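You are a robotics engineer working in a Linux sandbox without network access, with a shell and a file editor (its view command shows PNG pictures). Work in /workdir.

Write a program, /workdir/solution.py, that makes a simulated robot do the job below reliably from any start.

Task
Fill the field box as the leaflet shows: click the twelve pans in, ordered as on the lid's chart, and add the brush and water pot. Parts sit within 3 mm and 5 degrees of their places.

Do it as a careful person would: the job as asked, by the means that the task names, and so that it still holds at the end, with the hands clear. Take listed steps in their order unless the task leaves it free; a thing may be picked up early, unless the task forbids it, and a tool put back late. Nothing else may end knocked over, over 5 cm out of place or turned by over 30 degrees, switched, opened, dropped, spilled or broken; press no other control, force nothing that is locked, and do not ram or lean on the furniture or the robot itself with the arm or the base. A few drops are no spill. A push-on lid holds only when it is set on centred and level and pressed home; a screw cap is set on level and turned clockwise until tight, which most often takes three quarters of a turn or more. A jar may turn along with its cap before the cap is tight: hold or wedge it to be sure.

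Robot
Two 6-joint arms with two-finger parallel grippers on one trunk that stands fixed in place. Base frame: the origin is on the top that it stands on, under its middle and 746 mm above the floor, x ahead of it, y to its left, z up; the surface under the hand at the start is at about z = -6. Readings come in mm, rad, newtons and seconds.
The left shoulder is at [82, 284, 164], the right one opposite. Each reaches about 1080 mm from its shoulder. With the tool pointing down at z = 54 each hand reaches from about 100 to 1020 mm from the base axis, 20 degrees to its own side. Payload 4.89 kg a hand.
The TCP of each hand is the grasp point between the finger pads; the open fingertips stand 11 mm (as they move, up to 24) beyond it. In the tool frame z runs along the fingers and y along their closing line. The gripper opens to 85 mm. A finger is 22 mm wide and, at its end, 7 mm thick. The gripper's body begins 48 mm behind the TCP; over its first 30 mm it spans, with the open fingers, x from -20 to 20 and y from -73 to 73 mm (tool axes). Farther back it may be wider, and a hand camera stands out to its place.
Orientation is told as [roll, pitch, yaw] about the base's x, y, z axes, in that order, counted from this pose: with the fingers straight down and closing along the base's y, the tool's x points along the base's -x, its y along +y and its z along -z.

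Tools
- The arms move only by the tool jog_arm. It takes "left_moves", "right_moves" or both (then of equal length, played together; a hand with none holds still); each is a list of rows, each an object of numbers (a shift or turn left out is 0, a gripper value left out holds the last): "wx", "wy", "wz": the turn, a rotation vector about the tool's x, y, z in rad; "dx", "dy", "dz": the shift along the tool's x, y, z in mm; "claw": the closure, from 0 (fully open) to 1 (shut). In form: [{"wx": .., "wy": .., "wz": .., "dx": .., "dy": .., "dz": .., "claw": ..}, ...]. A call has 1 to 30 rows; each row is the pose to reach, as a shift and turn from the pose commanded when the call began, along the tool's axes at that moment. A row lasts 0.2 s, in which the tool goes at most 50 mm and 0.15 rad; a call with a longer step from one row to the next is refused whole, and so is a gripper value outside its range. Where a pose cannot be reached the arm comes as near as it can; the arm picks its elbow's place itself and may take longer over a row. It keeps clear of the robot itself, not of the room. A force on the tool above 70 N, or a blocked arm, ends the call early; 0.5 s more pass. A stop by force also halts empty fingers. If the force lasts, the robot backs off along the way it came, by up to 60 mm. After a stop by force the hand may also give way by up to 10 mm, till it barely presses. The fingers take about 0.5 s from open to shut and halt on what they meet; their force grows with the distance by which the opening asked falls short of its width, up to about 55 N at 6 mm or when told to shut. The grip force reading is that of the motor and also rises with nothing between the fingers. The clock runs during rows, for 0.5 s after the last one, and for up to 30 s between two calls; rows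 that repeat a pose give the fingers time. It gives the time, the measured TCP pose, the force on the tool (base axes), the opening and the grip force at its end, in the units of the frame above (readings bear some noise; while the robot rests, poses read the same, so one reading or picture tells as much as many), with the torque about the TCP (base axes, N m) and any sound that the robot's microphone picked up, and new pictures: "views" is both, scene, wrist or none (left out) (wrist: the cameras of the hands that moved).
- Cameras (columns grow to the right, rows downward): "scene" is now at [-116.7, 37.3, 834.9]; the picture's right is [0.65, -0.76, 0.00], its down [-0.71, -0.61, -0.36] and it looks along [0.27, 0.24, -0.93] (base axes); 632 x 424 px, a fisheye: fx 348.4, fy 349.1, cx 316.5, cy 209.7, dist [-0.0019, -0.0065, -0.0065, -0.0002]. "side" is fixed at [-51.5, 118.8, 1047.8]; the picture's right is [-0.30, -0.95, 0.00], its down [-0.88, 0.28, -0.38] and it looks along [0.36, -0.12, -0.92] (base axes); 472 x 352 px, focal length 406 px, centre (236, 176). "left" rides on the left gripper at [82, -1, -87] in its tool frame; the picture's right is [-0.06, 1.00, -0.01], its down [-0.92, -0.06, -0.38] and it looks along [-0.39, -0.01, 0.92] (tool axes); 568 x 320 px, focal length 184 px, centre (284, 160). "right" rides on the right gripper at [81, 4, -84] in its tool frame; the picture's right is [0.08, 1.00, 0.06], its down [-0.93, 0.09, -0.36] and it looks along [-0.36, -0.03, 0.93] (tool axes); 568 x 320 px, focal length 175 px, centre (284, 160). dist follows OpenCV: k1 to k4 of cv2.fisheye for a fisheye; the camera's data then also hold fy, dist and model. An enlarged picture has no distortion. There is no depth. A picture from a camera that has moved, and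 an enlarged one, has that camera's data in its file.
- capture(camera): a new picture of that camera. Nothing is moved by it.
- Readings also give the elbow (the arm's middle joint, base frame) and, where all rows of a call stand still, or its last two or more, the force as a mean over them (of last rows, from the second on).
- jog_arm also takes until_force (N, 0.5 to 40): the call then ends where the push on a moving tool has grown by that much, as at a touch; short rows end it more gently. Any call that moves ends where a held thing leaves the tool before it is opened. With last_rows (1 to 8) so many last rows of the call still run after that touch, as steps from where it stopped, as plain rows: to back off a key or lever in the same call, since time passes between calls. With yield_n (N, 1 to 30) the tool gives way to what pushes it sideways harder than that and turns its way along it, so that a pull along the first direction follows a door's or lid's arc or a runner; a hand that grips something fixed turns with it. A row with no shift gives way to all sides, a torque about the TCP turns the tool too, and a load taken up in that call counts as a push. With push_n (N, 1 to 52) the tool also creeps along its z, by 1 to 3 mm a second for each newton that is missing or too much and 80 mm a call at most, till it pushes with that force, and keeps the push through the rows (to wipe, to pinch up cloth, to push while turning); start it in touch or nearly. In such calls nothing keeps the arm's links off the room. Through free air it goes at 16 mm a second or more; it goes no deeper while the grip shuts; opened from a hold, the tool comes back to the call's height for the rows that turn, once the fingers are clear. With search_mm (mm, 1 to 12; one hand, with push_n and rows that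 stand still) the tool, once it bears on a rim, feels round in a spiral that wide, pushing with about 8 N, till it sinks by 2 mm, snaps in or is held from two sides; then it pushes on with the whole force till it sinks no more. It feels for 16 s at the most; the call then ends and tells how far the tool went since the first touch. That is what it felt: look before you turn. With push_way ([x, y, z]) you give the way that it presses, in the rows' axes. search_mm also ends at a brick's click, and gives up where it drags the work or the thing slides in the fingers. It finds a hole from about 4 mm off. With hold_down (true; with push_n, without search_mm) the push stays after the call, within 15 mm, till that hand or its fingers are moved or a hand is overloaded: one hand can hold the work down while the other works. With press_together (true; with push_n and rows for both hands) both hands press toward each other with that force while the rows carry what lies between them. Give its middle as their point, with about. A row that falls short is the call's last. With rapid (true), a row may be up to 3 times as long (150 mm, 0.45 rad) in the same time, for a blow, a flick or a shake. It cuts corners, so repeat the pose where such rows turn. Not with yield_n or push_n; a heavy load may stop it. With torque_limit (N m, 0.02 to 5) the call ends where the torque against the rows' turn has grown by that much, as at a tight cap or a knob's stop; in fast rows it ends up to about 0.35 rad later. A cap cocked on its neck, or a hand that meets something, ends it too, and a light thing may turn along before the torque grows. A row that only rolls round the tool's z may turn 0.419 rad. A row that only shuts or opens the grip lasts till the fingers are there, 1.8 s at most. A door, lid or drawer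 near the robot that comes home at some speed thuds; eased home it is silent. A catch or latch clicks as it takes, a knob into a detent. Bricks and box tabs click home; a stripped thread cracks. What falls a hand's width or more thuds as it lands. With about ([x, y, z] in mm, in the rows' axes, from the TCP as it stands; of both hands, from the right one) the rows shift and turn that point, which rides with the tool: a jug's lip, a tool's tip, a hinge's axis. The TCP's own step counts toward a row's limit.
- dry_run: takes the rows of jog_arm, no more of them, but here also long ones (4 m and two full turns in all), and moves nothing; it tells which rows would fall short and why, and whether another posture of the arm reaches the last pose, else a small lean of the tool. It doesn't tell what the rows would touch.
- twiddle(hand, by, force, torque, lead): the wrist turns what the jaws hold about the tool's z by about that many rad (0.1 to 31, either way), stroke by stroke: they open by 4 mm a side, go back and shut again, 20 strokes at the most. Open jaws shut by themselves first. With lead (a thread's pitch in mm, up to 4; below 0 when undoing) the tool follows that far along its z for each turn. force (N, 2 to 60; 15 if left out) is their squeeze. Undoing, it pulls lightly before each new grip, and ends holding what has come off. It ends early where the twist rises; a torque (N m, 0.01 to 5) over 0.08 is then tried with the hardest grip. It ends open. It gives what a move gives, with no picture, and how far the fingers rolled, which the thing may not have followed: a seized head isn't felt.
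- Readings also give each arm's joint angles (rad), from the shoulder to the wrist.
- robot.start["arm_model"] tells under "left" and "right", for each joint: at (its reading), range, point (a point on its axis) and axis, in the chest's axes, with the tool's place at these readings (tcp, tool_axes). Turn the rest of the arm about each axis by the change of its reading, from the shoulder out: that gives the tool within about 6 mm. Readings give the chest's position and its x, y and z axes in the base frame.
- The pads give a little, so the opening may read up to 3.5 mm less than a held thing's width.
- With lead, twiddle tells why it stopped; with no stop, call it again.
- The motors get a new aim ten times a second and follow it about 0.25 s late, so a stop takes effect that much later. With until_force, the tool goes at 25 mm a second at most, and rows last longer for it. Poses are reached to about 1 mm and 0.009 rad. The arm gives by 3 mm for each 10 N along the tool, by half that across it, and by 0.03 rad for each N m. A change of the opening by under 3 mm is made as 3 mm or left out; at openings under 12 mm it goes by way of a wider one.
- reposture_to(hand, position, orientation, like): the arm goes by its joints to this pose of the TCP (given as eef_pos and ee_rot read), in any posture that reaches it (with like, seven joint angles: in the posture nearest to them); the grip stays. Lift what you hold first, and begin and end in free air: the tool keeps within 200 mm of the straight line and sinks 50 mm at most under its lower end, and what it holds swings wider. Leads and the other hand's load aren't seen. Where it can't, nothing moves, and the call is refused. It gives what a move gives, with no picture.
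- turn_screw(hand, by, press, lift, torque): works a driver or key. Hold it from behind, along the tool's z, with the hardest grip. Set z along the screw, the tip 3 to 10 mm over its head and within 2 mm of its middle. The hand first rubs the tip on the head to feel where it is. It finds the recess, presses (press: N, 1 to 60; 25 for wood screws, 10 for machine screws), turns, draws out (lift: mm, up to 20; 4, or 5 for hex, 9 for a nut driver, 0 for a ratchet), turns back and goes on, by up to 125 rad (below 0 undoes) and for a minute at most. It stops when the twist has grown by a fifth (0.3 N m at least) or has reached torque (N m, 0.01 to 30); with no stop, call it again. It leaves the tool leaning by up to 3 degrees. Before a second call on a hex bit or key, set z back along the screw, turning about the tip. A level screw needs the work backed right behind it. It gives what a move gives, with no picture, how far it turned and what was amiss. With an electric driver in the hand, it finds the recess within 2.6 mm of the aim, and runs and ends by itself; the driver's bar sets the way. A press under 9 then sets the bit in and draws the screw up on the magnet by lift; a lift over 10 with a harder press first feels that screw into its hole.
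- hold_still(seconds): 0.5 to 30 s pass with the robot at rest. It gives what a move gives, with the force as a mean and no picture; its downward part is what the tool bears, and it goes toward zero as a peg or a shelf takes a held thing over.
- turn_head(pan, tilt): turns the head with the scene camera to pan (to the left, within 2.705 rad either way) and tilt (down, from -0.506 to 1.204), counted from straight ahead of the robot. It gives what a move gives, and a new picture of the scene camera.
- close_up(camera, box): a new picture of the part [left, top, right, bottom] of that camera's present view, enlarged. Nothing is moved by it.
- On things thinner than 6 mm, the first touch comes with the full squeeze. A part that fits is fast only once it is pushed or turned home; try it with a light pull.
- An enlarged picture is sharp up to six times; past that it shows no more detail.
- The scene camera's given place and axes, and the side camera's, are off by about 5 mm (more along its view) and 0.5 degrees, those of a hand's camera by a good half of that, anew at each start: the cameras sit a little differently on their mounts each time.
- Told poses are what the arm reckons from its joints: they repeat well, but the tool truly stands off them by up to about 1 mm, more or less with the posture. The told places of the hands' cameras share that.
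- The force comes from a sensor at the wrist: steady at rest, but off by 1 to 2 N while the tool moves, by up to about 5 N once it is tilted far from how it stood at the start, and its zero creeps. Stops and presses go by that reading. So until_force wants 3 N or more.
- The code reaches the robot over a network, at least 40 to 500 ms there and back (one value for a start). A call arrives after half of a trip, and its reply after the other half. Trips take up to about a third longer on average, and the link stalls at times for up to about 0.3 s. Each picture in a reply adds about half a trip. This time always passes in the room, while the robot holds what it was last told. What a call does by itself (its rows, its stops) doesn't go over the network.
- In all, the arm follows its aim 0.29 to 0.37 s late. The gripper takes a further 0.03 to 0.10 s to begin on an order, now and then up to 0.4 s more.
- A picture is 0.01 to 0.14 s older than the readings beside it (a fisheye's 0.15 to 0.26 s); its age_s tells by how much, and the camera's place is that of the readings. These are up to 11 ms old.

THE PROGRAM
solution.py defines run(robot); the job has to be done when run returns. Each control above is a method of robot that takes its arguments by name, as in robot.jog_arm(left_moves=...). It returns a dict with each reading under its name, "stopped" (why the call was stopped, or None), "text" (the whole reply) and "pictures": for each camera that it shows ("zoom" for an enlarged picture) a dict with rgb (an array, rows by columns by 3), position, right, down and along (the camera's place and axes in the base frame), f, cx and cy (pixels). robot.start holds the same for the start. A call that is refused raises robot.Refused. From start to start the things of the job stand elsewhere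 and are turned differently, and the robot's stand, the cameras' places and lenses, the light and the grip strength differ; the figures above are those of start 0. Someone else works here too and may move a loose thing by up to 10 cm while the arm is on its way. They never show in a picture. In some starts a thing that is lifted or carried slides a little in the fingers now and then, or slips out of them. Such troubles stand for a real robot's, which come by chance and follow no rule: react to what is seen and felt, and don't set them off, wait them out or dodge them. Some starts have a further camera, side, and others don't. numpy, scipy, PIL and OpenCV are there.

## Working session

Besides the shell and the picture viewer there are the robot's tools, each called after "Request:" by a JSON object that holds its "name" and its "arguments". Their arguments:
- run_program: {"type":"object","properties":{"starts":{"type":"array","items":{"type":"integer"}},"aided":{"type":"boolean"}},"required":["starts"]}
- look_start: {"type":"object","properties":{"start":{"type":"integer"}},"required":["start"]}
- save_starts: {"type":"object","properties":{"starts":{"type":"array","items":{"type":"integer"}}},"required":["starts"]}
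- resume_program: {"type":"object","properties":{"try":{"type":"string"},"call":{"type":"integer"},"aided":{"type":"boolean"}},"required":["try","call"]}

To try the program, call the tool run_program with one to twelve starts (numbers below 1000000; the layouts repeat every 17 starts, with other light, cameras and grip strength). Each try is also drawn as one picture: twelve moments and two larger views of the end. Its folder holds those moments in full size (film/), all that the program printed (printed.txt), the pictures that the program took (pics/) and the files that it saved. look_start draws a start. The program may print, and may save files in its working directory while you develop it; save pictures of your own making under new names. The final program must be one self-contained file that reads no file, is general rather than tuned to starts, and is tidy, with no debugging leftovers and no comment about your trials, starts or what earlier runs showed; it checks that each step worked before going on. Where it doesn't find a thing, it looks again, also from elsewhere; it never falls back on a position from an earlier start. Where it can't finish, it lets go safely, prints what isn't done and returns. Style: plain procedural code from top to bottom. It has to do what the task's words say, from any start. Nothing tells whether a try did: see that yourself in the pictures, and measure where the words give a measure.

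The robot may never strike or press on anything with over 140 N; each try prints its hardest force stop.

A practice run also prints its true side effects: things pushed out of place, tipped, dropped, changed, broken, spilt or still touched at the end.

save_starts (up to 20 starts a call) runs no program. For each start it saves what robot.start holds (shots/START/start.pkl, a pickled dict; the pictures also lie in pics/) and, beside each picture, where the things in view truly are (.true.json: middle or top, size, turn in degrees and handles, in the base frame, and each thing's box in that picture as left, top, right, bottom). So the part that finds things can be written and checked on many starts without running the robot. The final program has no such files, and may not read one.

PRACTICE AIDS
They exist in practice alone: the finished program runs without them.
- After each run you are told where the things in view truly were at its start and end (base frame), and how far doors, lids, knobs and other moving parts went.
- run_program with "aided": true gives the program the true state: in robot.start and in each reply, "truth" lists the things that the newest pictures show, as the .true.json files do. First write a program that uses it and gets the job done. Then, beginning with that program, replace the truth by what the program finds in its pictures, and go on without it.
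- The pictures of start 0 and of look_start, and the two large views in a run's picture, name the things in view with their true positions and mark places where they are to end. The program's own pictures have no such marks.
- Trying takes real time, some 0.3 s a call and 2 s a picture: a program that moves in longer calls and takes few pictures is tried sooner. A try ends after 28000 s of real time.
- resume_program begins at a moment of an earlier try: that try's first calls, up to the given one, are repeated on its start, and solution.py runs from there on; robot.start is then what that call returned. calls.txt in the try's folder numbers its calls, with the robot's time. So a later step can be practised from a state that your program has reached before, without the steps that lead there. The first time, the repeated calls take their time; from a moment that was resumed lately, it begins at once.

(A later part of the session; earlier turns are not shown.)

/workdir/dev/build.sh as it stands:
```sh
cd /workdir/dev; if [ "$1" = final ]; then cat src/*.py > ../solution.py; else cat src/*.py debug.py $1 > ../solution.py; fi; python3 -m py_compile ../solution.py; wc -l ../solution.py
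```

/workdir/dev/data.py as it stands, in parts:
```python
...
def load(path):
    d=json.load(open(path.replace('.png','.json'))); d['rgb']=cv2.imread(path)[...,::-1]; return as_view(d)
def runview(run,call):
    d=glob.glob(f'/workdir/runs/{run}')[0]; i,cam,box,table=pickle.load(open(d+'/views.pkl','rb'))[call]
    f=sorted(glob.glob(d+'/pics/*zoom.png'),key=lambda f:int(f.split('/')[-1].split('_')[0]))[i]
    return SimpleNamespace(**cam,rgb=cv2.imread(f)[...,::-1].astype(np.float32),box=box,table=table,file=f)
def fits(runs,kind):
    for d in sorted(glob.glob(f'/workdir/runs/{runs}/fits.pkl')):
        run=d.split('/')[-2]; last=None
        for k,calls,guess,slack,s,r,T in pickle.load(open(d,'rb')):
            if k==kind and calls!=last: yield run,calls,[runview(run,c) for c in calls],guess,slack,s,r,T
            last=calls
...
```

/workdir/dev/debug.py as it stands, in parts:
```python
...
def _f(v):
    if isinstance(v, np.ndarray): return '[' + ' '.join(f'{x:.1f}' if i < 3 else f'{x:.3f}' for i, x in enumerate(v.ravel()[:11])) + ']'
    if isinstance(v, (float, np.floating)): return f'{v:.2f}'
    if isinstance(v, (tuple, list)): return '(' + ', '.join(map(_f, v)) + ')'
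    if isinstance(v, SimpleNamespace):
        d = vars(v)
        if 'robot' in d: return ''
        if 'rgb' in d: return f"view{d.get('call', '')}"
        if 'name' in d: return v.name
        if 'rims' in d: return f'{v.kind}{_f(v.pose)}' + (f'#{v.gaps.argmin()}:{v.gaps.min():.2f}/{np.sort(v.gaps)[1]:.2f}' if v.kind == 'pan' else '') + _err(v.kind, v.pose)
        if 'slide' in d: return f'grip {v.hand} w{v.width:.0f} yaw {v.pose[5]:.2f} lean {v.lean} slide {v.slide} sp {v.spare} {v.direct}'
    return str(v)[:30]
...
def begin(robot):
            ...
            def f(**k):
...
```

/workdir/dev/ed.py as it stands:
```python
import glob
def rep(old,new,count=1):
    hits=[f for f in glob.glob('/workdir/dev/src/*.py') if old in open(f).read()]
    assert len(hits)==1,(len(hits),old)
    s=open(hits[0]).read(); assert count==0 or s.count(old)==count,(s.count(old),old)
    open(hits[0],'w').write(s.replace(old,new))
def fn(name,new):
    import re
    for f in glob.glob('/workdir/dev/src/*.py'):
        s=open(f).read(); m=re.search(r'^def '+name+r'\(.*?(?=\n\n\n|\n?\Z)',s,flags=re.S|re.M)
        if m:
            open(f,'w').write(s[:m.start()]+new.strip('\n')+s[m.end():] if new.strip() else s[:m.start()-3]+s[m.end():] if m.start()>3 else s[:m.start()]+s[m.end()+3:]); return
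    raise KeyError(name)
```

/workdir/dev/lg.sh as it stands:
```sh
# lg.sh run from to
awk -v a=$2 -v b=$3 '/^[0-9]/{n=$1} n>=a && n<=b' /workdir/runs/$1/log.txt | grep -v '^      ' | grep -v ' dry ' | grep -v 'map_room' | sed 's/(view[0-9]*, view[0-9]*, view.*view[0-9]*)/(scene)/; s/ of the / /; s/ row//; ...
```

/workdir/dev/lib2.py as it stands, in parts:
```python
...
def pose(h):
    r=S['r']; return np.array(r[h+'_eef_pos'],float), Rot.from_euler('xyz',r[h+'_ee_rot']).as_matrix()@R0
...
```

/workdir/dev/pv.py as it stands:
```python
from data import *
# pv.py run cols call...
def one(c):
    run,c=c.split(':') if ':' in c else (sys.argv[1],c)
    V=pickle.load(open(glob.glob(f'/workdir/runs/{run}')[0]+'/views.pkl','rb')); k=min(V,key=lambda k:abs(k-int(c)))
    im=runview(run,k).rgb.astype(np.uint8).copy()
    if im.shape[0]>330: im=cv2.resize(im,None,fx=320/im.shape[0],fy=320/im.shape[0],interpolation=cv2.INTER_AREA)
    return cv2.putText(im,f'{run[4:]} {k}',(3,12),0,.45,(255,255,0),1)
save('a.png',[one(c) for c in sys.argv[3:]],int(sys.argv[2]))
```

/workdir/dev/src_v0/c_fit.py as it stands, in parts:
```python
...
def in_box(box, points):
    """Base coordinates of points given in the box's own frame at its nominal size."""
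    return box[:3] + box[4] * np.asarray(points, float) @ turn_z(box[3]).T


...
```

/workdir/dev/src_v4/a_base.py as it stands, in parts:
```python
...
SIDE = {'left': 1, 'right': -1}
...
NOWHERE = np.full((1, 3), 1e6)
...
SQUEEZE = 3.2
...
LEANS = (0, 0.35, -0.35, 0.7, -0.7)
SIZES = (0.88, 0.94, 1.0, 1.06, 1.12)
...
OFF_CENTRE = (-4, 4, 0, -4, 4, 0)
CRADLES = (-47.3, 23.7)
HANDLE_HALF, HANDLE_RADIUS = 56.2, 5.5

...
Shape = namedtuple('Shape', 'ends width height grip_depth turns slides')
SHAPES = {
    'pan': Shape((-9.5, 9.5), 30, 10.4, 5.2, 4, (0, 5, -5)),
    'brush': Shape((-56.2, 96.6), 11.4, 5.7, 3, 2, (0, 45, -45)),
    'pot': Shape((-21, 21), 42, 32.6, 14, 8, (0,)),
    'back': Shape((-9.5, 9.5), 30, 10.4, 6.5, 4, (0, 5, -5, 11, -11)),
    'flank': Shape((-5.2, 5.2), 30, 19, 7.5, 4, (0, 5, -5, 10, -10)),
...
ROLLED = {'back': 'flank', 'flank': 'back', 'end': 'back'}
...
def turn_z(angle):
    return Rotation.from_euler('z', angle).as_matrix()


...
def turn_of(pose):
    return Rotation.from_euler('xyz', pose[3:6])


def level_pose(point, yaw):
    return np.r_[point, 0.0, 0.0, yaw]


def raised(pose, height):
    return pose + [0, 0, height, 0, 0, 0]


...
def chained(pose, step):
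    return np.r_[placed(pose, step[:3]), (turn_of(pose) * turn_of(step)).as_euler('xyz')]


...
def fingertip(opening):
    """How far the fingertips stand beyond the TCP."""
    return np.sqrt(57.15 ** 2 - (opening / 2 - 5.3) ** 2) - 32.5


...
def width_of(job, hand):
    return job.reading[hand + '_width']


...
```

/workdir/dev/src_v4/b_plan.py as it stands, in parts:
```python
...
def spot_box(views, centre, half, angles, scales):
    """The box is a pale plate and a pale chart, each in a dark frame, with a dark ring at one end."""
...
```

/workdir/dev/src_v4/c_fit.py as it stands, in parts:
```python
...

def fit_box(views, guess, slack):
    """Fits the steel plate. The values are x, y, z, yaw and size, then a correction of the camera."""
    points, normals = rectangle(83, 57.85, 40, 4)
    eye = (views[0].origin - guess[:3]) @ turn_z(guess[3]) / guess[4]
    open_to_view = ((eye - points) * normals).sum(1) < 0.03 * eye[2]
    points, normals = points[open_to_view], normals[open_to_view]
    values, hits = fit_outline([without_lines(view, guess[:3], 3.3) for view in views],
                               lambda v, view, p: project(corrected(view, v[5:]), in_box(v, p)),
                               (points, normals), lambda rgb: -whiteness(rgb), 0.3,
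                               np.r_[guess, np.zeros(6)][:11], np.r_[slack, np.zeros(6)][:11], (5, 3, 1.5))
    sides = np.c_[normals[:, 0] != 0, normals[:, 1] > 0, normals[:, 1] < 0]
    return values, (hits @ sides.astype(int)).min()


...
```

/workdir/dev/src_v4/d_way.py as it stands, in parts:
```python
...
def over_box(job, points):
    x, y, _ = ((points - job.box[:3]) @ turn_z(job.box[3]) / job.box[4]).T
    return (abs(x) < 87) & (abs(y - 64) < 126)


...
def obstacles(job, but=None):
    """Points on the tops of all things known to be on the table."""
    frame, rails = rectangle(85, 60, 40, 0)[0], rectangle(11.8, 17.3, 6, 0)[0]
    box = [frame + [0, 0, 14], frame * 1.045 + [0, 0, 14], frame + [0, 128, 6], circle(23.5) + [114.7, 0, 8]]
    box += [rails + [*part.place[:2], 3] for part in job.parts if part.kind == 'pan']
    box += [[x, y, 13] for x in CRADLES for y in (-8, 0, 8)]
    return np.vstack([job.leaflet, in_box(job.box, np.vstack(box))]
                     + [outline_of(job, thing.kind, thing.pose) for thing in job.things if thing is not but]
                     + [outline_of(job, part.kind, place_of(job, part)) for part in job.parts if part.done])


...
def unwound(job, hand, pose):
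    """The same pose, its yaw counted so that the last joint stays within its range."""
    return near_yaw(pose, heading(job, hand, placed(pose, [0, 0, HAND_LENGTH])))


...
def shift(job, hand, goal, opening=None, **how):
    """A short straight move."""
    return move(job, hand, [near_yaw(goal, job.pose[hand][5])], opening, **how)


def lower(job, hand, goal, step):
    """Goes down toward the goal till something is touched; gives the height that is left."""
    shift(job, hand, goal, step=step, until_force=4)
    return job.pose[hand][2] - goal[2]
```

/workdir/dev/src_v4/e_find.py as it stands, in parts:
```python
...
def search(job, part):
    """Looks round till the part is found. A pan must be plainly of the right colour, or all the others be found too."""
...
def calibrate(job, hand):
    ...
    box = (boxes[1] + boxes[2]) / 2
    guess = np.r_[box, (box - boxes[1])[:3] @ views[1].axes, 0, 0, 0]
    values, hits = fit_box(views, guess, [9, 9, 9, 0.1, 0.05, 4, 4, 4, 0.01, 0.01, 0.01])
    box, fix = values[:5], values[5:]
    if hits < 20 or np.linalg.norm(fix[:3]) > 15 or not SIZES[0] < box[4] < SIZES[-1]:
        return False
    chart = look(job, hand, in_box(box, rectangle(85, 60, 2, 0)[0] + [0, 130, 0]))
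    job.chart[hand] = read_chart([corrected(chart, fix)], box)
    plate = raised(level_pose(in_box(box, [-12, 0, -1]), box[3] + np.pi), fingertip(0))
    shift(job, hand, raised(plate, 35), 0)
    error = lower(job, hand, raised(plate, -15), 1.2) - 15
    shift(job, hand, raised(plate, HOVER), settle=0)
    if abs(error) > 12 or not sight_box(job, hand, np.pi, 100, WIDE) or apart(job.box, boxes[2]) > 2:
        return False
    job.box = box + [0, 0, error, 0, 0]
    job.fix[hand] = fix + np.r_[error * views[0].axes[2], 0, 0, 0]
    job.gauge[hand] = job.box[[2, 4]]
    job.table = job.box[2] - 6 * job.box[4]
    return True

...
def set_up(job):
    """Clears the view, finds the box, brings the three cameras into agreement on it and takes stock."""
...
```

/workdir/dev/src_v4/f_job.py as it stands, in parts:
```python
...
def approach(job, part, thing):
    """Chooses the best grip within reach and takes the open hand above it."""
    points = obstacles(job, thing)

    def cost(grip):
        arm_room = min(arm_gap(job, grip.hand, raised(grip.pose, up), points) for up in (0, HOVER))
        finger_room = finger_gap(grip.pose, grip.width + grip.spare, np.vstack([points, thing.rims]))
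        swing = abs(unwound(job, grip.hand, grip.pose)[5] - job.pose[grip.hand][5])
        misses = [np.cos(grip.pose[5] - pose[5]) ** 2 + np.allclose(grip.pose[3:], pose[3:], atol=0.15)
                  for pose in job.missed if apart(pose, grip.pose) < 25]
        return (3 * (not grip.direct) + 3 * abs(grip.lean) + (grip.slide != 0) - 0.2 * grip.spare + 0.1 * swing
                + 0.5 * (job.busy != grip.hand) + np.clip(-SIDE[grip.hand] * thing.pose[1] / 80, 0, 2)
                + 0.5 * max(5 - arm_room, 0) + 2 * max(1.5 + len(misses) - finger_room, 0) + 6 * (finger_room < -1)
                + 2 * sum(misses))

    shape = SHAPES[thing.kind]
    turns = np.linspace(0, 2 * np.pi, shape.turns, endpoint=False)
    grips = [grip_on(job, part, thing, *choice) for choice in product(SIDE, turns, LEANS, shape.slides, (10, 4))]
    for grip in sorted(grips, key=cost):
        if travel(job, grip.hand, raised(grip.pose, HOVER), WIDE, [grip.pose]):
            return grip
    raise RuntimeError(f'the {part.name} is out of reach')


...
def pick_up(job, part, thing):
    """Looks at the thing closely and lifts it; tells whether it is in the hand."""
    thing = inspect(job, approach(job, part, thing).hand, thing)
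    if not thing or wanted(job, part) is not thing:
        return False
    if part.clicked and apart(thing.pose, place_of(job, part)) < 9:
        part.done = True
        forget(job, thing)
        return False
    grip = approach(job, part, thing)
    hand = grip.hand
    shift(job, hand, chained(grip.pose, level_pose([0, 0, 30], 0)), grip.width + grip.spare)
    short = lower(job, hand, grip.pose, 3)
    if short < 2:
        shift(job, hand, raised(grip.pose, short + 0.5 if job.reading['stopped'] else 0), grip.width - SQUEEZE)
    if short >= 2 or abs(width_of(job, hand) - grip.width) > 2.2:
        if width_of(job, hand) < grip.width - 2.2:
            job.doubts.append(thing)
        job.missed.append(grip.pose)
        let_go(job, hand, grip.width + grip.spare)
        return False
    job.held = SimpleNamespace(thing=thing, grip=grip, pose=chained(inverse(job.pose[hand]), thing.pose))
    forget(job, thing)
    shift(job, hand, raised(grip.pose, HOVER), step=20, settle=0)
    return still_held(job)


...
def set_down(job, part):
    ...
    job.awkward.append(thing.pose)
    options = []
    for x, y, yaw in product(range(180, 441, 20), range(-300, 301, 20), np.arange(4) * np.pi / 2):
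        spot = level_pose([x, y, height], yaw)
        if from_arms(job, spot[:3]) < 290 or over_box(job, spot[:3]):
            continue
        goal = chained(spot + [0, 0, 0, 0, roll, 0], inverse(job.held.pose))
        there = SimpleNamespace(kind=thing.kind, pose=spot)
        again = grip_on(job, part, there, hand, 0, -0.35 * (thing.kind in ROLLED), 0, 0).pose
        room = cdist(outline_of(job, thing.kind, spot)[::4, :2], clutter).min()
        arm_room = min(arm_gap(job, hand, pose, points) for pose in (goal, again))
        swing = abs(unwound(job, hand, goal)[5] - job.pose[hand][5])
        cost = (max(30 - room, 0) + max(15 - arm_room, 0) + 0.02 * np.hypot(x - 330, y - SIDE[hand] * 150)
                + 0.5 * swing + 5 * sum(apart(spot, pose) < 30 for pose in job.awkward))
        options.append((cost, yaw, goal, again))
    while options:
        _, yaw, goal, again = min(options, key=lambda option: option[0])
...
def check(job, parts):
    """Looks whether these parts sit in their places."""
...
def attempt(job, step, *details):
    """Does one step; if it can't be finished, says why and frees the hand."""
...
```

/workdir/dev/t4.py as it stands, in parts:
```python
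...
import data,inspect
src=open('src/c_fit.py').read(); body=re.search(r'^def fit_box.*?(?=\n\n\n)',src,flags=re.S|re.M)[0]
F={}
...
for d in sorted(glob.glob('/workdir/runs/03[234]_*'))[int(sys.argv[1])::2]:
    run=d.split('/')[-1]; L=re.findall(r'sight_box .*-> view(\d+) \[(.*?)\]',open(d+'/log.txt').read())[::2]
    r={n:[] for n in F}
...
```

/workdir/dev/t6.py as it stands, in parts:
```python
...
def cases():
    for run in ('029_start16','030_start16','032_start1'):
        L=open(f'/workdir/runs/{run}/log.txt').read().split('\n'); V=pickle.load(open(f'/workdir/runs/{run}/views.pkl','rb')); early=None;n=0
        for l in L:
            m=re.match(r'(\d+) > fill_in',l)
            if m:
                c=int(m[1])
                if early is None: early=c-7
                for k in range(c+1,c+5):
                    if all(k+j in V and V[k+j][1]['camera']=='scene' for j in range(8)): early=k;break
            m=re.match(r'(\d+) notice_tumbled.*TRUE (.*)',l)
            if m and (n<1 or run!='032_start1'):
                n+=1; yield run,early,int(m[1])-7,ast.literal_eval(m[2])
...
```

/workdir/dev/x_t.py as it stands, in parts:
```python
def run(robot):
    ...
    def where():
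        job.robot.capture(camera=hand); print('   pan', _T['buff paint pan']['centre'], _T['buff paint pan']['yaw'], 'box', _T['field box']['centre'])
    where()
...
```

View /workdir/dev/a.png

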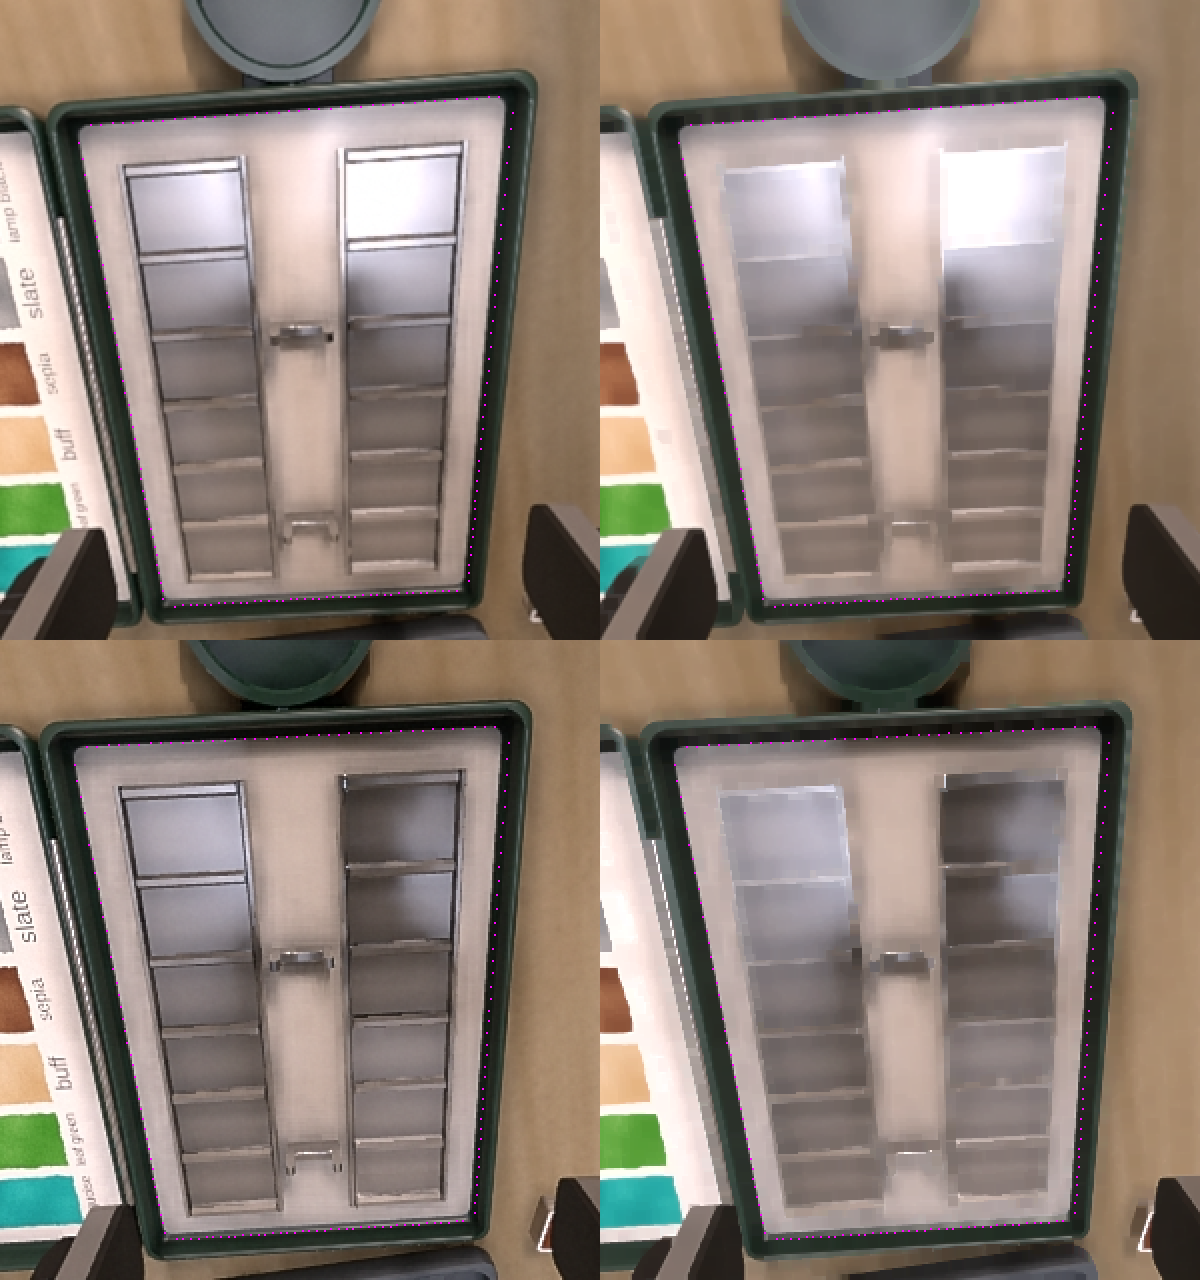

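```bash
cd /workdir/dev; nproc; cat > t2.py <<'E'
from data import *
import inspect as I
from multiprocessing import Pool
src=open('src/c_fit.py').read()
m=re.search(r'^def fit_box\(.*?(?=\n\n\n)',src,flags=re.S|re.M)[0]
exec(m.replace('def fit_box','def fit_new').replace("open_to_view = ((eye - points) * normals).sum(1) < 0.03 * eye[2]","sl = ((points - eye) * normals).sum(1) / eye[2]; open_to_view = (sl > -0.03) & (sl < 0.6)"))
def job(run):
    cv2.setNumThreads(1)
    L=open(f'/workdir/runs/{run}/log.txt').read()
    last=max(int(x) for x in re.findall(r'^(\d+) calibrate',L,flags=re.M))
    F=pickle.load(open(f'/workdir/runs/{run}/fits.pkl','rb'))
    out=[]
    for c in re.findall(r'sight_box .*-> view(\d+)',L):
        c=int(c)
        if c<=last: continue
        v=runview(run,c)
        a=fit_box([v],v.box,[9,9,.3,.1,0]); b=fit_new([v],v.box,[9,9,.3,.1,0])
        T=min(F,key=lambda f:abs(f[1][-1]-c))[-1]
        t=[t for n,t in T.items() if n.endswith('field box')][0]
        def err(x): return ((in_box(x,[25,0,0])-t['centre'])@turn_z(x[3]))[:2]
        out.append([c,v.camera=='left',*err(a[0]),a[1],*err(b[0]),b[1]])
    return run,np.array(out)
runs=[d.split('/')[-1] for d in sorted(glob.glob('/workdir/runs/03[234]*'))]
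with Pool(4) as p:
    for run,o in p.imap(job,runs):
        print(run,len(o),'old x',o[:,2].min().round(1),o[:,2].max().round(1),'y',o[:,3].min().round(1),o[:,3].max().round(1),o[:,4].min(),' new x',o[:,5].min().round(1),o[:,5].max().round(1),'y',o[:,6].min().round(1),o[:,6].max().round(1),o[:,7].min(),'diff',abs(o[:,2]-o[:,5]).max().round(2))
E
time python3 t2.py
```

```text
2
032_start1 29 old x -1.4 0.1 y -0.8 0.4 28.0  new x -1.5 0.1 y -0.8 0.4 26.0 diff 0.03
033_start10 29 old x -0.8 -0.0 y -0.4 0.8 31.0  new x -0.8 -0.0 y -0.4 0.9 27.0 diff 0.05
033_start3 29 old x -1.5 -0.4 y -0.2 0.6 32.0  new x -1.5 -0.4 y -0.2 0.6 26.0 diff 0.17
033_start4 29 old x -1.5 -0.4 y -0.1 1.2 30.0  new x -1.5 -0.3 y -0.1 1.2 32.0 diff 0.07
033_start5 29 old x -1.8 -0.4 y -0.2 1.1 33.0  new x -1.7 -0.4 y -0.2 1.1 33.0 diff 0.07
033_start7 29 old x -1.2 -0.2 y -0.9 0.2 28.0  new x -1.2 -0.2 y -0.9 0.2 27.0 diff 0.07
033_start8 29 old x -1.9 -0.9 y -1.3 0.9 33.0  new x -1.9 -0.7 y -1.3 0.9 26.0 diff 0.17
034_start11 19 old x -1.4 -0.1 y -0.5 0.6 35.0  new x -1.4 -0.1 y -0.6 0.6 30.0 diff 0.04
034_start12 30 old x -1.4 -0.3 y -0.7 0.8 33.0  new x -1.4 -0.3 y -0.7 0.8 33.0 diff 0.03
034_start13 31 old x -1.6 -0.1 y -0.3 0.9 23.0  new x -1.6 -0.1 y -0.3 0.9 22.0 diff 0.06
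034_start14 29 old x -2.3 -0.3 y -0.7 0.3 33.0  new x -2.3 -0.2 y -0.7 0.3 25.0 diff 0.34
034_start15 29 old x -0.9 0.1 y -0.4 0.7 30.0  new x -0.9 0.1 y -0.4 0.7 28.0 diff 0.04
034_start16 29 old x -1.5 0.1 y -0.6 0.4 31.0  new x -1.5 -0.0 y -0.6 0.4 28.0 diff 0.07
real	0m11.382s
user	0m19.787s
sys	0m1.075s
```

```bash
cd /workdir/dev; cat > e.py <<'E'
from ed import *
rep('''    """Fits the steel plate. The values are x, y, z, yaw and size, then a correction of the camera."""
''','''    """Fits the steel plate. The values are x, y, z, yaw and size, then a correction of the camera.

    A wall seen at a slant mirrors the plate, so that side is no measure of the size.
    """
''')
rep('''    open_to_view = ((eye - points) * normals).sum(1) < 0.03 * eye[2]
''','''    slant = ((points - eye) * normals).sum(1) / eye[2]
    open_to_view = (slant > -0.03) & (slant < (0.6 if slack[4] else 9))
''')
rep('''    plate = raised(level_pose(in_box(box, [-12, 0, -1]), box[3] + np.pi), fingertip(0))
    shift(job, hand, raised(plate, 35), 0)
    error = lower(job, hand, raised(plate, -15), 1.2) - 15
''','''    plate = raised(level_pose(in_box(box, [-12, 0, -1]), box[3] + np.pi), fingertip(4))
    shift(job, hand, raised(plate, 30), 4)
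    error = lower(job, hand, raised(plate, -15), 0.7) - 15
''')
E
python3 e.py; cat > t1.py <<'E'
from data import *
for c in (65,71,83,89,95,101,124,130):
    v=runview('034_start14',c); box=v.box
    slack=[9,9,0,0.1,0.05]
    a=fit_box([v],box,slack)
    sp=spot_box([v],box[:3],(200,200),box[3]+np.radians(np.arange(-44,45,2)),SIZES)
    g=np.r_[sp[0],sp[1],sp[3]]
    b=fit_box([v],g,slack)
    print(c,a[0][:5],a[1],'| spot',b[0][:5],b[1])
E
python3 t1.py; grep -h -B1 'lower.* 1.20 ->' ../runs/03[234]*/log.txt | grep -v '^--' | cut -c1-150 | head -60
```

```text
65 [241.43 -40.67   0.    -1.69   1.08] 40 | spot [241.43 -40.67   0.    -1.69   1.08] 40
71 [241.82 -40.76   0.    -1.69   1.08] 40 | spot [241.82 -40.76   0.    -1.69   1.08] 40
83 [247.25 -40.48   2.55  -1.68   1.06] 0 | spot [237.14 -39.82   2.55  -1.68   1.06] 40
89 [236.91 -39.66   2.55  -1.68   1.06] 40 | spot [236.91 -39.66   2.55  -1.68   1.06] 40
95 [236.95 -39.42   2.55  -1.68   1.06] 40 | spot [236.95 -39.42   2.55  -1.68   1.06] 40
101 [236.96 -39.63   2.55  -1.68   1.06] 40 | spot [236.96 -39.63   2.55  -1.68   1.06] 40
124 [245.17 -38.46  -3.75  -1.68   1.08] 0 | spot [236.87 -36.62  -3.75  -1.68   1.09] 40
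130 [237.39 -36.77  -3.75  -1.68   1.09] 40 | spot [237.39 -36.77  -3.75  -1.68   1.09] 40
27    jog left [312.8, 20.5, 25.2] [-0.4, 0.0, 1.5] 0.0  touch
27 lower  left [313.0 21.3 11.0 0.000 0.000 1.671] 1.20 -> 14.20  
47    jog right [313.5, 21.3, 25.3] [0.7, -0.6, 1.2] 0.0  touch
47 lower  right [313.1 21.1 12.2 0.000 0.000 1.680] 1.20 -> 13.05  
27    jog left [311.2, -44.2, 26.7] [-0.1, -0.4, 0.1] 0.0  touch
27 lower  left [311.0 -44.2 10.6 0.000 0.000 1.508] 1.20 -> 16.10  
47    jog right [311.6, -44.1, 26.1] [0.2, 0.3, 1.3] 0.0  touch
47 lower  right [310.9 -44.2 8.4 0.000 0.000 1.507] 1.20 -> 17.71  
27    jog left [225.3, 104.3, 24.7] [0.0, 1.0, 0.7] 0.0  touch
27 lower  left [224.8 104.5 6.8 0.000 0.000 1.450] 1.20 -> 17.86  
47    jog right [225.1, 104.4, 25.3] [0.3, 0.9, 0.6] 0.0  touch
47 lower  right [224.7 104.5 15.0 0.000 0.000 1.448] 1.20 -> 10.26  
27    jog left [280.1, -45.3, 28.5] [0.2, 0.2, 0.5] 0.0  touch
27 lower  left [280.1 -45.0 11.6 0.000 0.000 1.803] 1.20 -> 16.90  
47    jog right [280.7, -44.0, 28.6] [0.1, -0.3, 0.5] 0.0  touch
47 lower  right [280.9 -44.4 13.5 0.000 0.000 1.793] 1.20 -> 15.12  
27    jog left [244.9, 147.7, 20.8] [0.3, -0.1, 0.3] 0.0  touch
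27 lower  left [244.9 147.8 3.4 0.000 0.000 1.658] 1.20 -> 17.41  
47    jog right [244.8, 148.3, 21.1] [0.2, 0.7, 0.8] 0.0  touch
47 lower  right [244.7 147.9 7.9 0.000 0.000 1.651] 1.20 -> 13.18  
27    jog left [291.8, -10.6, 26.5] [-0.2, -0.5, 0.1] 0.0  touch
27 lower  left [292.0 -10.5 13.7 0.000 0.000 1.851] 1.20 -> 12.77  
47    jog right [292.0, -9.9, 26.4] [0.2, -0.4, 0.9] 0.0  touch
47 lower  right [291.9 -10.2 11.7 0.000 0.000 1.857] 1.20 -> 14.65  
27    jog left [336.8, 80.5, 22.5] [-0.4, 0.1, 0.5] 0.0  touch
27 lower  left [336.4 80.6 9.8 0.000 0.000 1.497] 1.20 -> 12.71  
47    jog right [336.0, 80.4, 22.7] [0.5, 0.2, 0.4] 0.0  touch
47 lower  right [335.6 80.6 5.0 0.000 0.000 1.489] 1.20 -> 17.71  
33    jog left [294.9, -47.1, 19.4] [-0.2, 0.4, 0.7] 0.0  touch
33 lower  left [294.6 -46.8 3.6 0.000 0.000 1.605] 1.20 -> 15.79  
53    jog right [294.6, -46.7, 19.6] [0.0, -0.2, 1.0] 0.0  STOP stopped in row 12 (right hand): the force on the tool passed its limit at 70 N (the re
53 lower  right [295.0 -46.6 5.9 0.000 0.000 1.603] 1.20 -> 13.67  
33    jog left [247.1, -1.7, 19.9] [0.1, -0.4, 0.8] 0.0  touch
33 lower  left [247.1 -0.9 0.8 0.000 0.000 1.719] 1.20 -> 19.13  
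53    jog right [247.7, 0.2, 19.8] [0.4, 0.0, 0.9] 0.0  touch
53 lower  right [247.2 -0.4 8.0 0.000 0.000 1.697] 1.20 -> 11.82  
27    jog left [244.5, 19.6, 27.9] [0.0, 0.2, 0.4] 0.0  touch
27 lower  left [244.5 19.1 15.3 0.000 0.000 1.549] 1.20 -> 12.63  
47    jog right [245.4, 19.2, 27.7] [1.0, -0.8, 0.9] 0.0  touch
47 lower  right [244.8 18.7 9.8 0.000 0.000 1.540] 1.20 -> 17.92  
27    jog left [296.9, -59.1, 35.3] [-0.1, -0.1, 0.2] 0.0  touch
27 lower  left [297.0 -59.0 12.4 0.000 0.000 1.581] 1.20 -> 22.91  
61    jog left [241.9, -28.3, 25.9] [-0.4, -0.2, 1.2] 0.0  touch
61 lower  left [242.1 -28.0 12.2 0.000 0.000 1.456] 1.20 -> 13.71  
134    jog right [242.0, -27.0, 26.6] [0.4, 0.2, -0.1] 0.0  STOP stopped in row 10 (right hand): the force on the tool passed its limit at 70 N (the r
134 lower  right [242.3 -27.3 10.7 0.000 0.000 1.447] 1.20 -> 15.88  
27    jog left [296.2, 92.6, 19.3] [0.7, 0.3, 0.7] 0.0  touch
27 lower  left [296.0 92.8 4.4 0.000 0.000 1.532] 1.20 -> 14.95  
47    jog right [296.1, 92.9, 19.2] [0.0, 0.3, 0.9] 0.0  touch
47 lower  right [295.6 92.7 5.2 0.000 0.000 1.529] 1.20 -> 13.97  
27    jog left [289.4, -20.8, 25.1] [0.6, 0.3, 0.2] 0.0  touch
27 lower  left [289.4 -21.6 8.2 0.000 0.000 1.674] 1.20 -> 16.85  
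47    jog right [289.5, -21.2, 25.8] [1.7, 0.6, 0.6] 0.0  touch
47 lower  right [289.5 -20.8 13.8 0.000 0.000 1.672] 1.20 -> 11.99  
```

```bash
cd /workdir; sh dev/lg.sh 034_start11 425 570 190; cd dev; python3 pv.py 034_start11 3 449 452 455 458 461 
```

```text
425 notice (view425) 1 
425 fit pan (view422, view425) moved [1.4 -0.1 -3.4 -0.023 -0.003 0.002] q 0.88 ERR buff p [0.2 0.4 -0.1] -0 tilt 0
425 fit pan (view422, view425) moved [5.2 -0.3 -11.3 -0.026 -0.004 0.002] q 0.84 ERR buff p [0.2 0.4 -0.1] -0 tilt 0
425 fit pan (view422, view425) moved [8.9 -0.6 -19.2 -0.029 -0.009 0.004] q 0.84 ERR buff p [0.2 0.3 -0.0] -0 tilt 0
425 inspect pan[440.1 -181.6 1.1 0 0 1.463]#9:0.06/0.23 ERR buff p [0.1 0.4 -0.1] -0 tilt 0 
427 approach grip right w30 yaw 1.46 lean 0 slide 0 sp 10 True 
429 lower right [440.1 -181.6 19.7 0 0 1.463] 3 -> 0.41 
431 pick_up pan 3 front pan[438.2 -180.4 4.0 0 0 1.474]#9:0.03/0.20 ERR buff p [-1.8 1.6 -51.2] 0 tilt 0 -> True 
431 width 30.0 30.04 24.2
433 jog right [294.9, -52.1, 76.0] [-0.4, 0.5, -0.9] 26.5 STOP stopped in 9 (right hand): the held thing left the tool; the commanded pose is now the measured one
433 sight_box right 3.14 80.13 -> None [295.0 -58.5 -3.8 -1.539 1.001] 
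433 LOST pan [294.9 -52.1 76.0 -0.005 0.002 1.601] from [440.1 -181.6 1.1 0 0 1.463] boxXY [-6.4 0.1 79.8]
433 put_in pan 3 front -> False 
443 follow_box (scene) -> True [295.0 -58.5 -3.8 -1.539 1.001] 
443 notice (view436) 5 
443 blocks (view437) 540 (flank[318.9 19.2 12.9 -0.383 0.228 1.506] ERR primro [-0.7 15.0 2.3] 174 tilt 0, 0.37)
443 blocks (view438) 978 (flank[289.9 -31.8 13.2 -0.160 -0.188 -0.247] ERR buff p [-1.7 -2.7 1.0] -3 tilt 167, 0.42)
443 blocks (view441) 310 (flank[326.7 19.7 11.2 -0.223 0.251 1.556] ERR primro [5.7 15.4 0.2] 177 tilt 0, 0.33)
443 blocks (view442) 1300 (flank[447.4 -159.6 12.5 0.163 0.326 0.046] ERR cobalt [117.3 -41.2 1.6] -89 tilt 0, 0.29)
443 blocks (view443) 356 (back[348.8 -477.1 5.8 -0.345 0.052 1.371] ERR cobalt [23.5 -360.7 -1.1] -13 tilt 0, 0.30)
443 notice_tumbled (view436) (flank[289.9 -31.8 13.2 -0.160 -0.188 -0.247] ERR buff p [-1.7 -2.7 1.0] -3 tilt 167) (9s) TRUE [('buff ', [293.0, -31.0, 3.0], 167)]
445 approach grip right w10 yaw 1.11 lean 0.7 slide -10 sp 10 False 
451 notice (view451) 0
461 blocks (scene) 245 (back[293.3 -31.3 7.2 0.065 0.082 -0.197] ERR buff p [-0.0 0.1 -0.9] -0 tilt 167, 0.33)
461 inspect back[293.3 -31.3 7.2 0 0 -0.197] ERR buff p [0.3 -0.3 -1.0] -0 tilt 167 (4.4s)
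463 approach grip right w19 yaw -1.77 lean -0.7 slide 11 sp 4 False 
465 jog right [293.3, -29.5, 32.7] [-0.3, 1.2, -1.1] 23.5 touch
465 lower right [292.5 -35.6 25.8 0 -0.700 -1.767] 3 -> 6.94 
465 let_go width 23.5
467 pick_up pan 3 front flank[289.9 -31.8 13.2 -0.160 -0.188 -0.247] ERR buff p [-1.7 -2.7 1.0] -5 tilt 168 -> False (4.7s)
467 MISSED
470 approach grip right w19 yaw 1.37 lean 0.7 slide -11 sp 4 False 
476 notice (view476) 0
486 blocks (scene) 245 (back[293.8 -31.5 7.8 0.020 0.136 -0.172] ERR buff p [0.2 -0.3 -0.4] -1 tilt 168, 0.36)
486 inspect back[293.8 -31.5 7.8 0.020 0.136 -0.172] ERR buff p [0.2 -0.3 -0.4] -1 tilt 168 (4.7s)
488 approach grip right w30 yaw -0.18 lean -0.35 slide -5 sp 10 True 
490 jog right [287.4, -30.6, 31.1] [-1.4, 0.5, 0.5] 40.5 touch
490 lower right [287.9 -30.9 27.8 0.020 -0.214 -0.179] 3 -> 3.33 
490 let_go width 40.5
492 pick_up pan 3 front back[293.3 -31.3 7.2 0 0 -0.197] ERR buff p [0.3 0.7 -1.0] -4 tilt 168 -> False (5.1s)
492 MISSED
494 approach grip right w19 yaw -1.70 lean -0.35 slide 11 sp 4 False 
500 notice (view500) 0
509 blocks (scene) 245 (back[293.8 -31.9 7.4 0.040 0.089 -0.138] ERR buff p [0.3 0.4 -0.8] -1 tilt 168, 0.31)
509 inspect back[293.8 -31.9 7.4 0 0 -0.138] ERR buff p [0.8 0.1 -0.8] -1 tilt 168 (4.6s)
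511 approach grip right w19 yaw 1.43 lean 0.35 slide -11 sp 4 False 
513 jog right [293.4, -36.2, 33.6] [-0.8, 1.0, -0.3] 23.2 touch
513 lower right [292.8 -39.0 27.1 0 0.350 1.433] 3 -> 6.52 
513 let_go width 23.2
515 pick_up pan 3 front back[293.8 -31.5 7.8 0.020 0.136 -0.172] ERR buff p [0.2 0.7 -0.4] -4 tilt 168 -> False (5.1s)
515 MISSED
517 approach grip right w30 yaw 3.00 lean 0.35 slide -5 sp 4 False 
523 notice (view523) 0
533 blocks (scene) 245 (back[294.4 -32.4 7.9 0.052 0.272 -0.099] ERR buff p [0.0 0.0 -0.1] 0 tilt 168, 0.37)
533 inspect back[294.4 -32.4 7.9 0.052 0.272 -0.099] ERR buff p [0.0 0.0 -0.1] 0 tilt 168 (4.5s)
535 approach grip right w30 yaw 3.03 lean 0.35 slide 11 sp 10 False 
537 jog right [285.7, -32.7, 32.4] [-1.6, 0.3, 1.5] 39.7 touch
537 lower right [285.3 -32.5 30.1 -0.050 0.078 3.025] 3 -> 2.32 
537 let_go width 39.7
539 pick_up pan 3 front back[293.8 -31.9 7.4 0 0 -0.138] ERR buff p [-0.2 0.1 1.2] -6 tilt 180 -> False (4.9s)
539 MISSED
542 approach grip right w30 yaw -0.04 lean 0.7 slide 11 sp 10 False 
548 notice (view548) 0
558 blocks (scene) 245 (back[293.3 -32.8 6.0 0.082 -0.073 -0.075] ERR buff p [-0.3 -0.4 -0.2] -2 tilt 180, 0.48)
558 inspect back[293.3 -32.8 6.0 0 0 -0.075] ERR buff p [-0.7 -0.8 -0.2] -2 tilt 180 (4.4s)
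560 approach grip right w30 yaw -0.08 lean 0.7 slide 11 sp 4 False 
562 jog right [317.6, -34.8, 32.0] [-1.5, 0.6, 0.9] 33.5 touch
562 lower right [310.5 -34.1 24.0 -0 0.700 -0.075] 3 -> 8.03 
562 let_go width 33.5
564 pick_up pan 3 front back[294.4 -32.4 7.9 0.052 0.272 -0.099] ERR buff p [-1.0 0.0 1.9] -4 tilt 180 -> False (4.9s)
564 MISSED
566 approach grip right w30 yaw -0.08 lean -0.7 slide -5 sp 4 True 
```

View /workdir/dev/a.png

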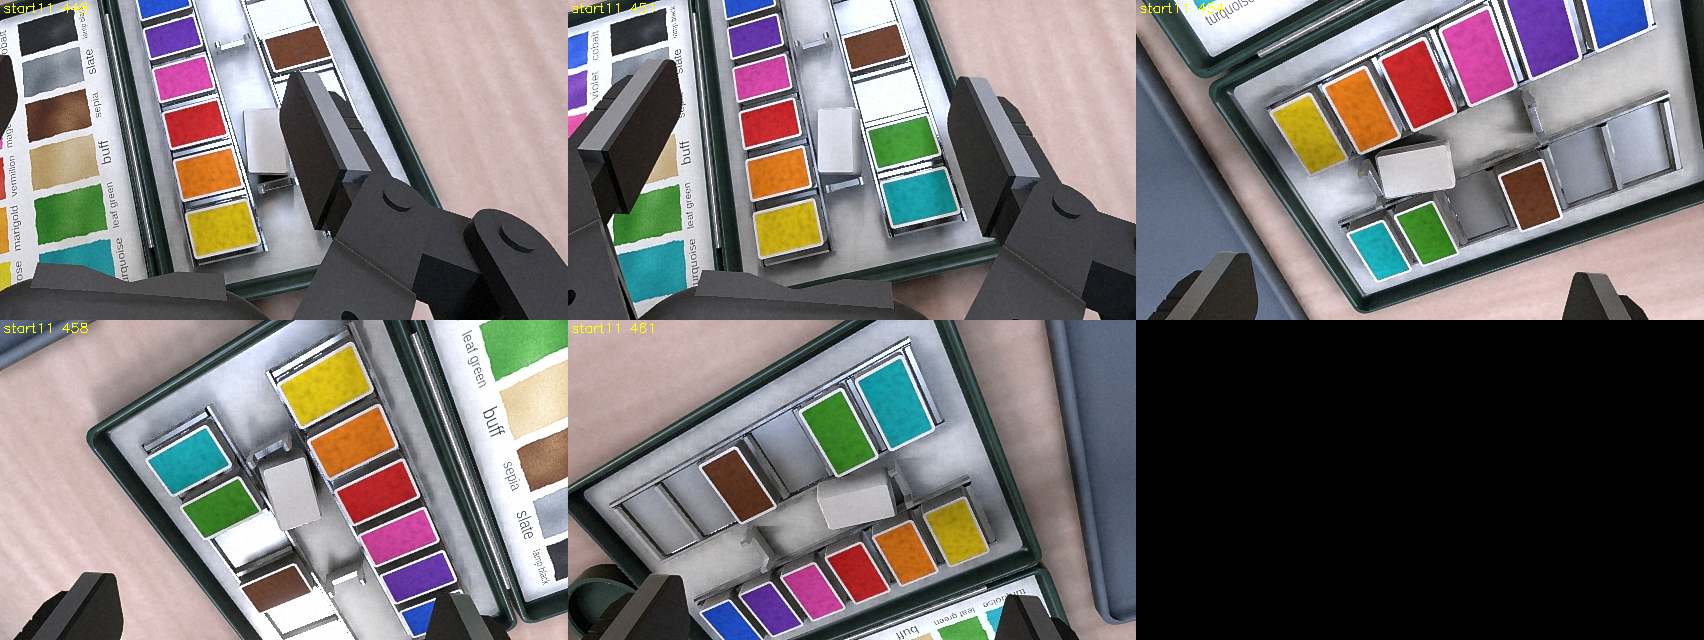

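```bash
cd /workdir/dev; cat > e.py <<'E'
from ed import *
rep("""    'pan': Shape((-9.5, 9.5), 30, 10.4, 5.2, 4, (0, 5, -5)),""","""    'pan': Shape((-9.5, 9.5), 30, 10.4, 5.2, 4, (0, 2.5, -2.5, 5, -5)),""")
rep("""    'back': Shape((-9.5, 9.5), 30, 10.4, 6.5, 4, (0, 5, -5, 11, -11)),""","""    'back': Shape((-9.5, 9.5), 30, 10.4, 6.5, 4, (0, 2.5, -2.5, 5, -5, 11, -11)),""")
rep("""    box += [[x, y, 13] for x in CRADLES for y in (-8, 0, 8)]
""","""    box += [[x + face, y, 13 if abs(y) > 6 else 7] for x, face, y in product(CRADLES, (-1.5, 1.5), CRADLE_ACROSS)]
""")
rep("""CRADLES = (-47.3, 23.7)
""","""CRADLES, CRADLE_ACROSS = (-47.3, 23.7), (-8.5, -6.5, -3, 0, 3, 6.5, 8.5)
""")
fn('grip_on','''
def grip_on(job, part, thing, hand, turn, lean, slide, spare, rise):
    """One way to take the thing. It is direct if, so held, it can go into the box or, if it has tumbled, be rolled."""
    shape, s = SHAPES[thing.kind], job.box[4]
    crosswise = thing.kind != 'pot' and abs(np.sin(turn)) > 0.5
    width = s * (np.ptp(shape.ends) if crosswise else shape.width)
    along = slide - 13 * lean
    if thing.kind in ROLLED:
        direct = turn == rise == 0 and lean < 0 and slide == -5 and np.hypot(*thing.pose[3:5]) < 0.3
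    else:
        direct = not (crosswise or lean or slide or rise)
        along += direct * part.off_centre * (SIDE[hand] if thing.kind == 'pan' else np.cos(turn))
    depth = shape.grip_depth * s - 9 * abs(lean) - rise
    tips = chained(chained(thing.pose, level_pose([0, 0, 0], turn)), np.array([along, 0, -depth, 0, lean, 0]))
    return SimpleNamespace(hand=hand, pose=chained(tips, level_pose([0, 0, fingertip(width)], 0)), width=width,
                           direct=direct, lean=lean, slide=slide, spare=spare, rise=rise,
                           bite=depth + 11 * abs(np.sin(lean)))
''')
rep("""        return (3 * (not grip.direct) + 3 * abs(grip.lean) + (grip.slide != 0) - 0.2 * grip.spare + 0.1 * swing
                + 0.5 * (job.busy != grip.hand) + np.clip(-SIDE[grip.hand] * thing.pose[1] / 80, 0, 2)
""","""        return (3 * (not grip.direct) + 3 * abs(grip.lean) + (grip.slide != 0) - 0.2 * grip.spare + grip.rise
                + 0.1 * swing + 0.5 * (job.busy != grip.hand) + np.clip(-SIDE[grip.hand] * thing.pose[1] / 80, 0, 2)
""")
rep("""    grips = [grip_on(job, part, thing, *choice) for choice in product(SIDE, turns, LEANS, shape.slides, (10, 4))]
    for grip in sorted(grips, key=cost):
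""","""    choices = product(SIDE, turns, LEANS, shape.slides, (10, 4), (0, 4))
    grips = [grip_on(job, part, thing, *choice) for choice in choices]
    for grip in sorted((grip for grip in grips if grip.bite > 1.8), key=cost):
""")
rep("""hand, 0, -0.35 * (thing.kind in ROLLED), 0, 0).pose""","""hand, 0, -0.35 * (thing.kind in ROLLED), 0, 0, 0).pose""")
rep("""    hand = grip.hand
    shift(job, hand, chained(grip.pose, level_pose([0, 0, 30], 0)), grip.width + grip.spare)
    short = lower(job, hand, grip.pose, 3)
    if short < 2:
        shift(job, hand, raised(grip.pose, short + 0.5 if job.reading['stopped'] else 0), grip.width - SQUEEZE)
    if short >= 2 or abs(width_of(job, hand) - grip.width) > 2.2:
""","""    hand, up = grip.hand, level_pose(turn_of(thing.pose).apply([0, 0, 1]), 0)
    shift(job, hand, grip.pose + 30 * up, grip.width + grip.spare)
    short = lower(job, hand, grip.pose, 3) / up[2]
    round_it = short < np.clip(grip.bite - 1.5, 2, 6)
    if round_it:
        shift(job, hand, grip.pose + (short + 0.5 if job.reading['stopped'] else 0) * up, grip.width - SQUEEZE)
    if not round_it or abs(width_of(job, hand) - grip.width) > 2.2:
""")
E
python3 e.py; sed -i "s/ sp {v.spare} {v.direct}/ sp {v.spare} rise {v.rise} {v.direct}/" debug.py; cat x_t.py; cat x_inj.py
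```

```text
def run(robot):
    job = begin(robot)
    job.box = np.array([295.4, -58.6, -3.8, -1.539, 1.001]); job.table = -9.8; job.busy = hand = 'right'
    job.pose[hand] = unwound(job, hand, job.pose[hand])
    def where():
        job.robot.capture(camera=hand); print('   pan', _T['buff paint pan']['centre'], _T['buff paint pan']['yaw'], 'box', _T['field box']['centre'])
    where()
    for push, d, yaw in ((4, -7, 0), (8, -7, 0), (3, 7, 1.57), (6, -7, 1.57)):
        c = _T['buff paint pan']['centre']
        top = level_pose([c[0], c[1], 6.2 + fingertip(0)], yaw)
        travel(job, hand, raised(top, 20), 3)
        print(lower(job, hand, raised(top, -6), 1.2))
        shift(job, hand, job.pose[hand] + level_pose([0, d, 0], 0), step=1.5, push_n=push)
        print(push, d, job.pose[hand], force_on(job, hand), job.reading['stopped'])
        shift(job, hand, raised(job.pose[hand], 55)); where()

_rng = np.random.default_rng(); _DROPPED = []; _put2 = put_in
def put_in(job, part):
    if part.name in _DROPPED or part.kind not in _KINDS: return _put2(job, part)
    _DROPPED.append(part.name); h = job.held.grip.hand
    for _ in range(30):
        pose = np.r_[in_box(job.box, [_rng.uniform(-80, 80), _rng.uniform(-55, 55), 80]), 0, _rng.uniform(1.2, 1.6) if part.kind == 'pan' else _rng.uniform(0, 0.3), _rng.uniform(-3.1, 3.1)]
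        if arm_gap(job, h, pose, obstacles(job)) > 3 and travel(job, h, raised(pose * [1, 1, 1, 1, 0, 1], 20), onward=[pose]):
            shift(job, h, pose); shift(job, h, pose, WIDE); shift(job, h, raised(pose * [1, 1, 1, 1, 0, 1], 20), 0)
            _log('INJECT'); still_held(job); return False
    return _put2(job, part)
_KINDS = ('pan',)
```

```bash
cd /workdir/dev; grep -h 'calibrate' ../runs/034_start11/log.txt; cat > x_t.py <<'E'

_in_box = in_box
def in_box(box, points):
    return _in_box(box, [52, 0, -1] if isinstance(points, list) and points == [-12, 0, -1] else points)
def run(robot):
    job = begin(robot)
    try:
        for h in SIDE: job.pose[h] = unwound(job, h, job.pose[h])
        set_up(job)
        check(job, job.parts[:12])
        job.things = [t for t in job.things if not over_box(job, t.pose[:3])]
        c = np.array(_T['buff paint pan']['centre'])
        job.things.append(SimpleNamespace(kind='back', pose=level_pose(c + [2, 2, 5], 0), rims=NOWHERE))
        job.slips.append(level_pose(c, 0))
        global search
        _s = search; n = [0]
        def search(job, part):
            n[0] += 1
            if n[0] > 8: raise RuntimeError('enough')
            return _s(job, part)
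        attempt(job, fill_in, job.parts[9])
    finally: _pickle.dump(_VIEWS, open('views.pkl', 'wb')); _pickle.dump(_FITS, open('fits.pkl', 'wb'))
E
sh build.sh x_t.py
```

```text
37 calibrate  left -> True [295.0 -58.8 -4.0 -1.536 1.002][2.7 2.0 -0.6 0.007 -0.000 -0.004] (5.2s)
57 calibrate  right -> True [295.4 -58.6 -3.8 -1.539 1.001][-0.1 2.5 2.3 0.002 -0.002 -0.002] (3.5s)
1504 ../solution.py
```

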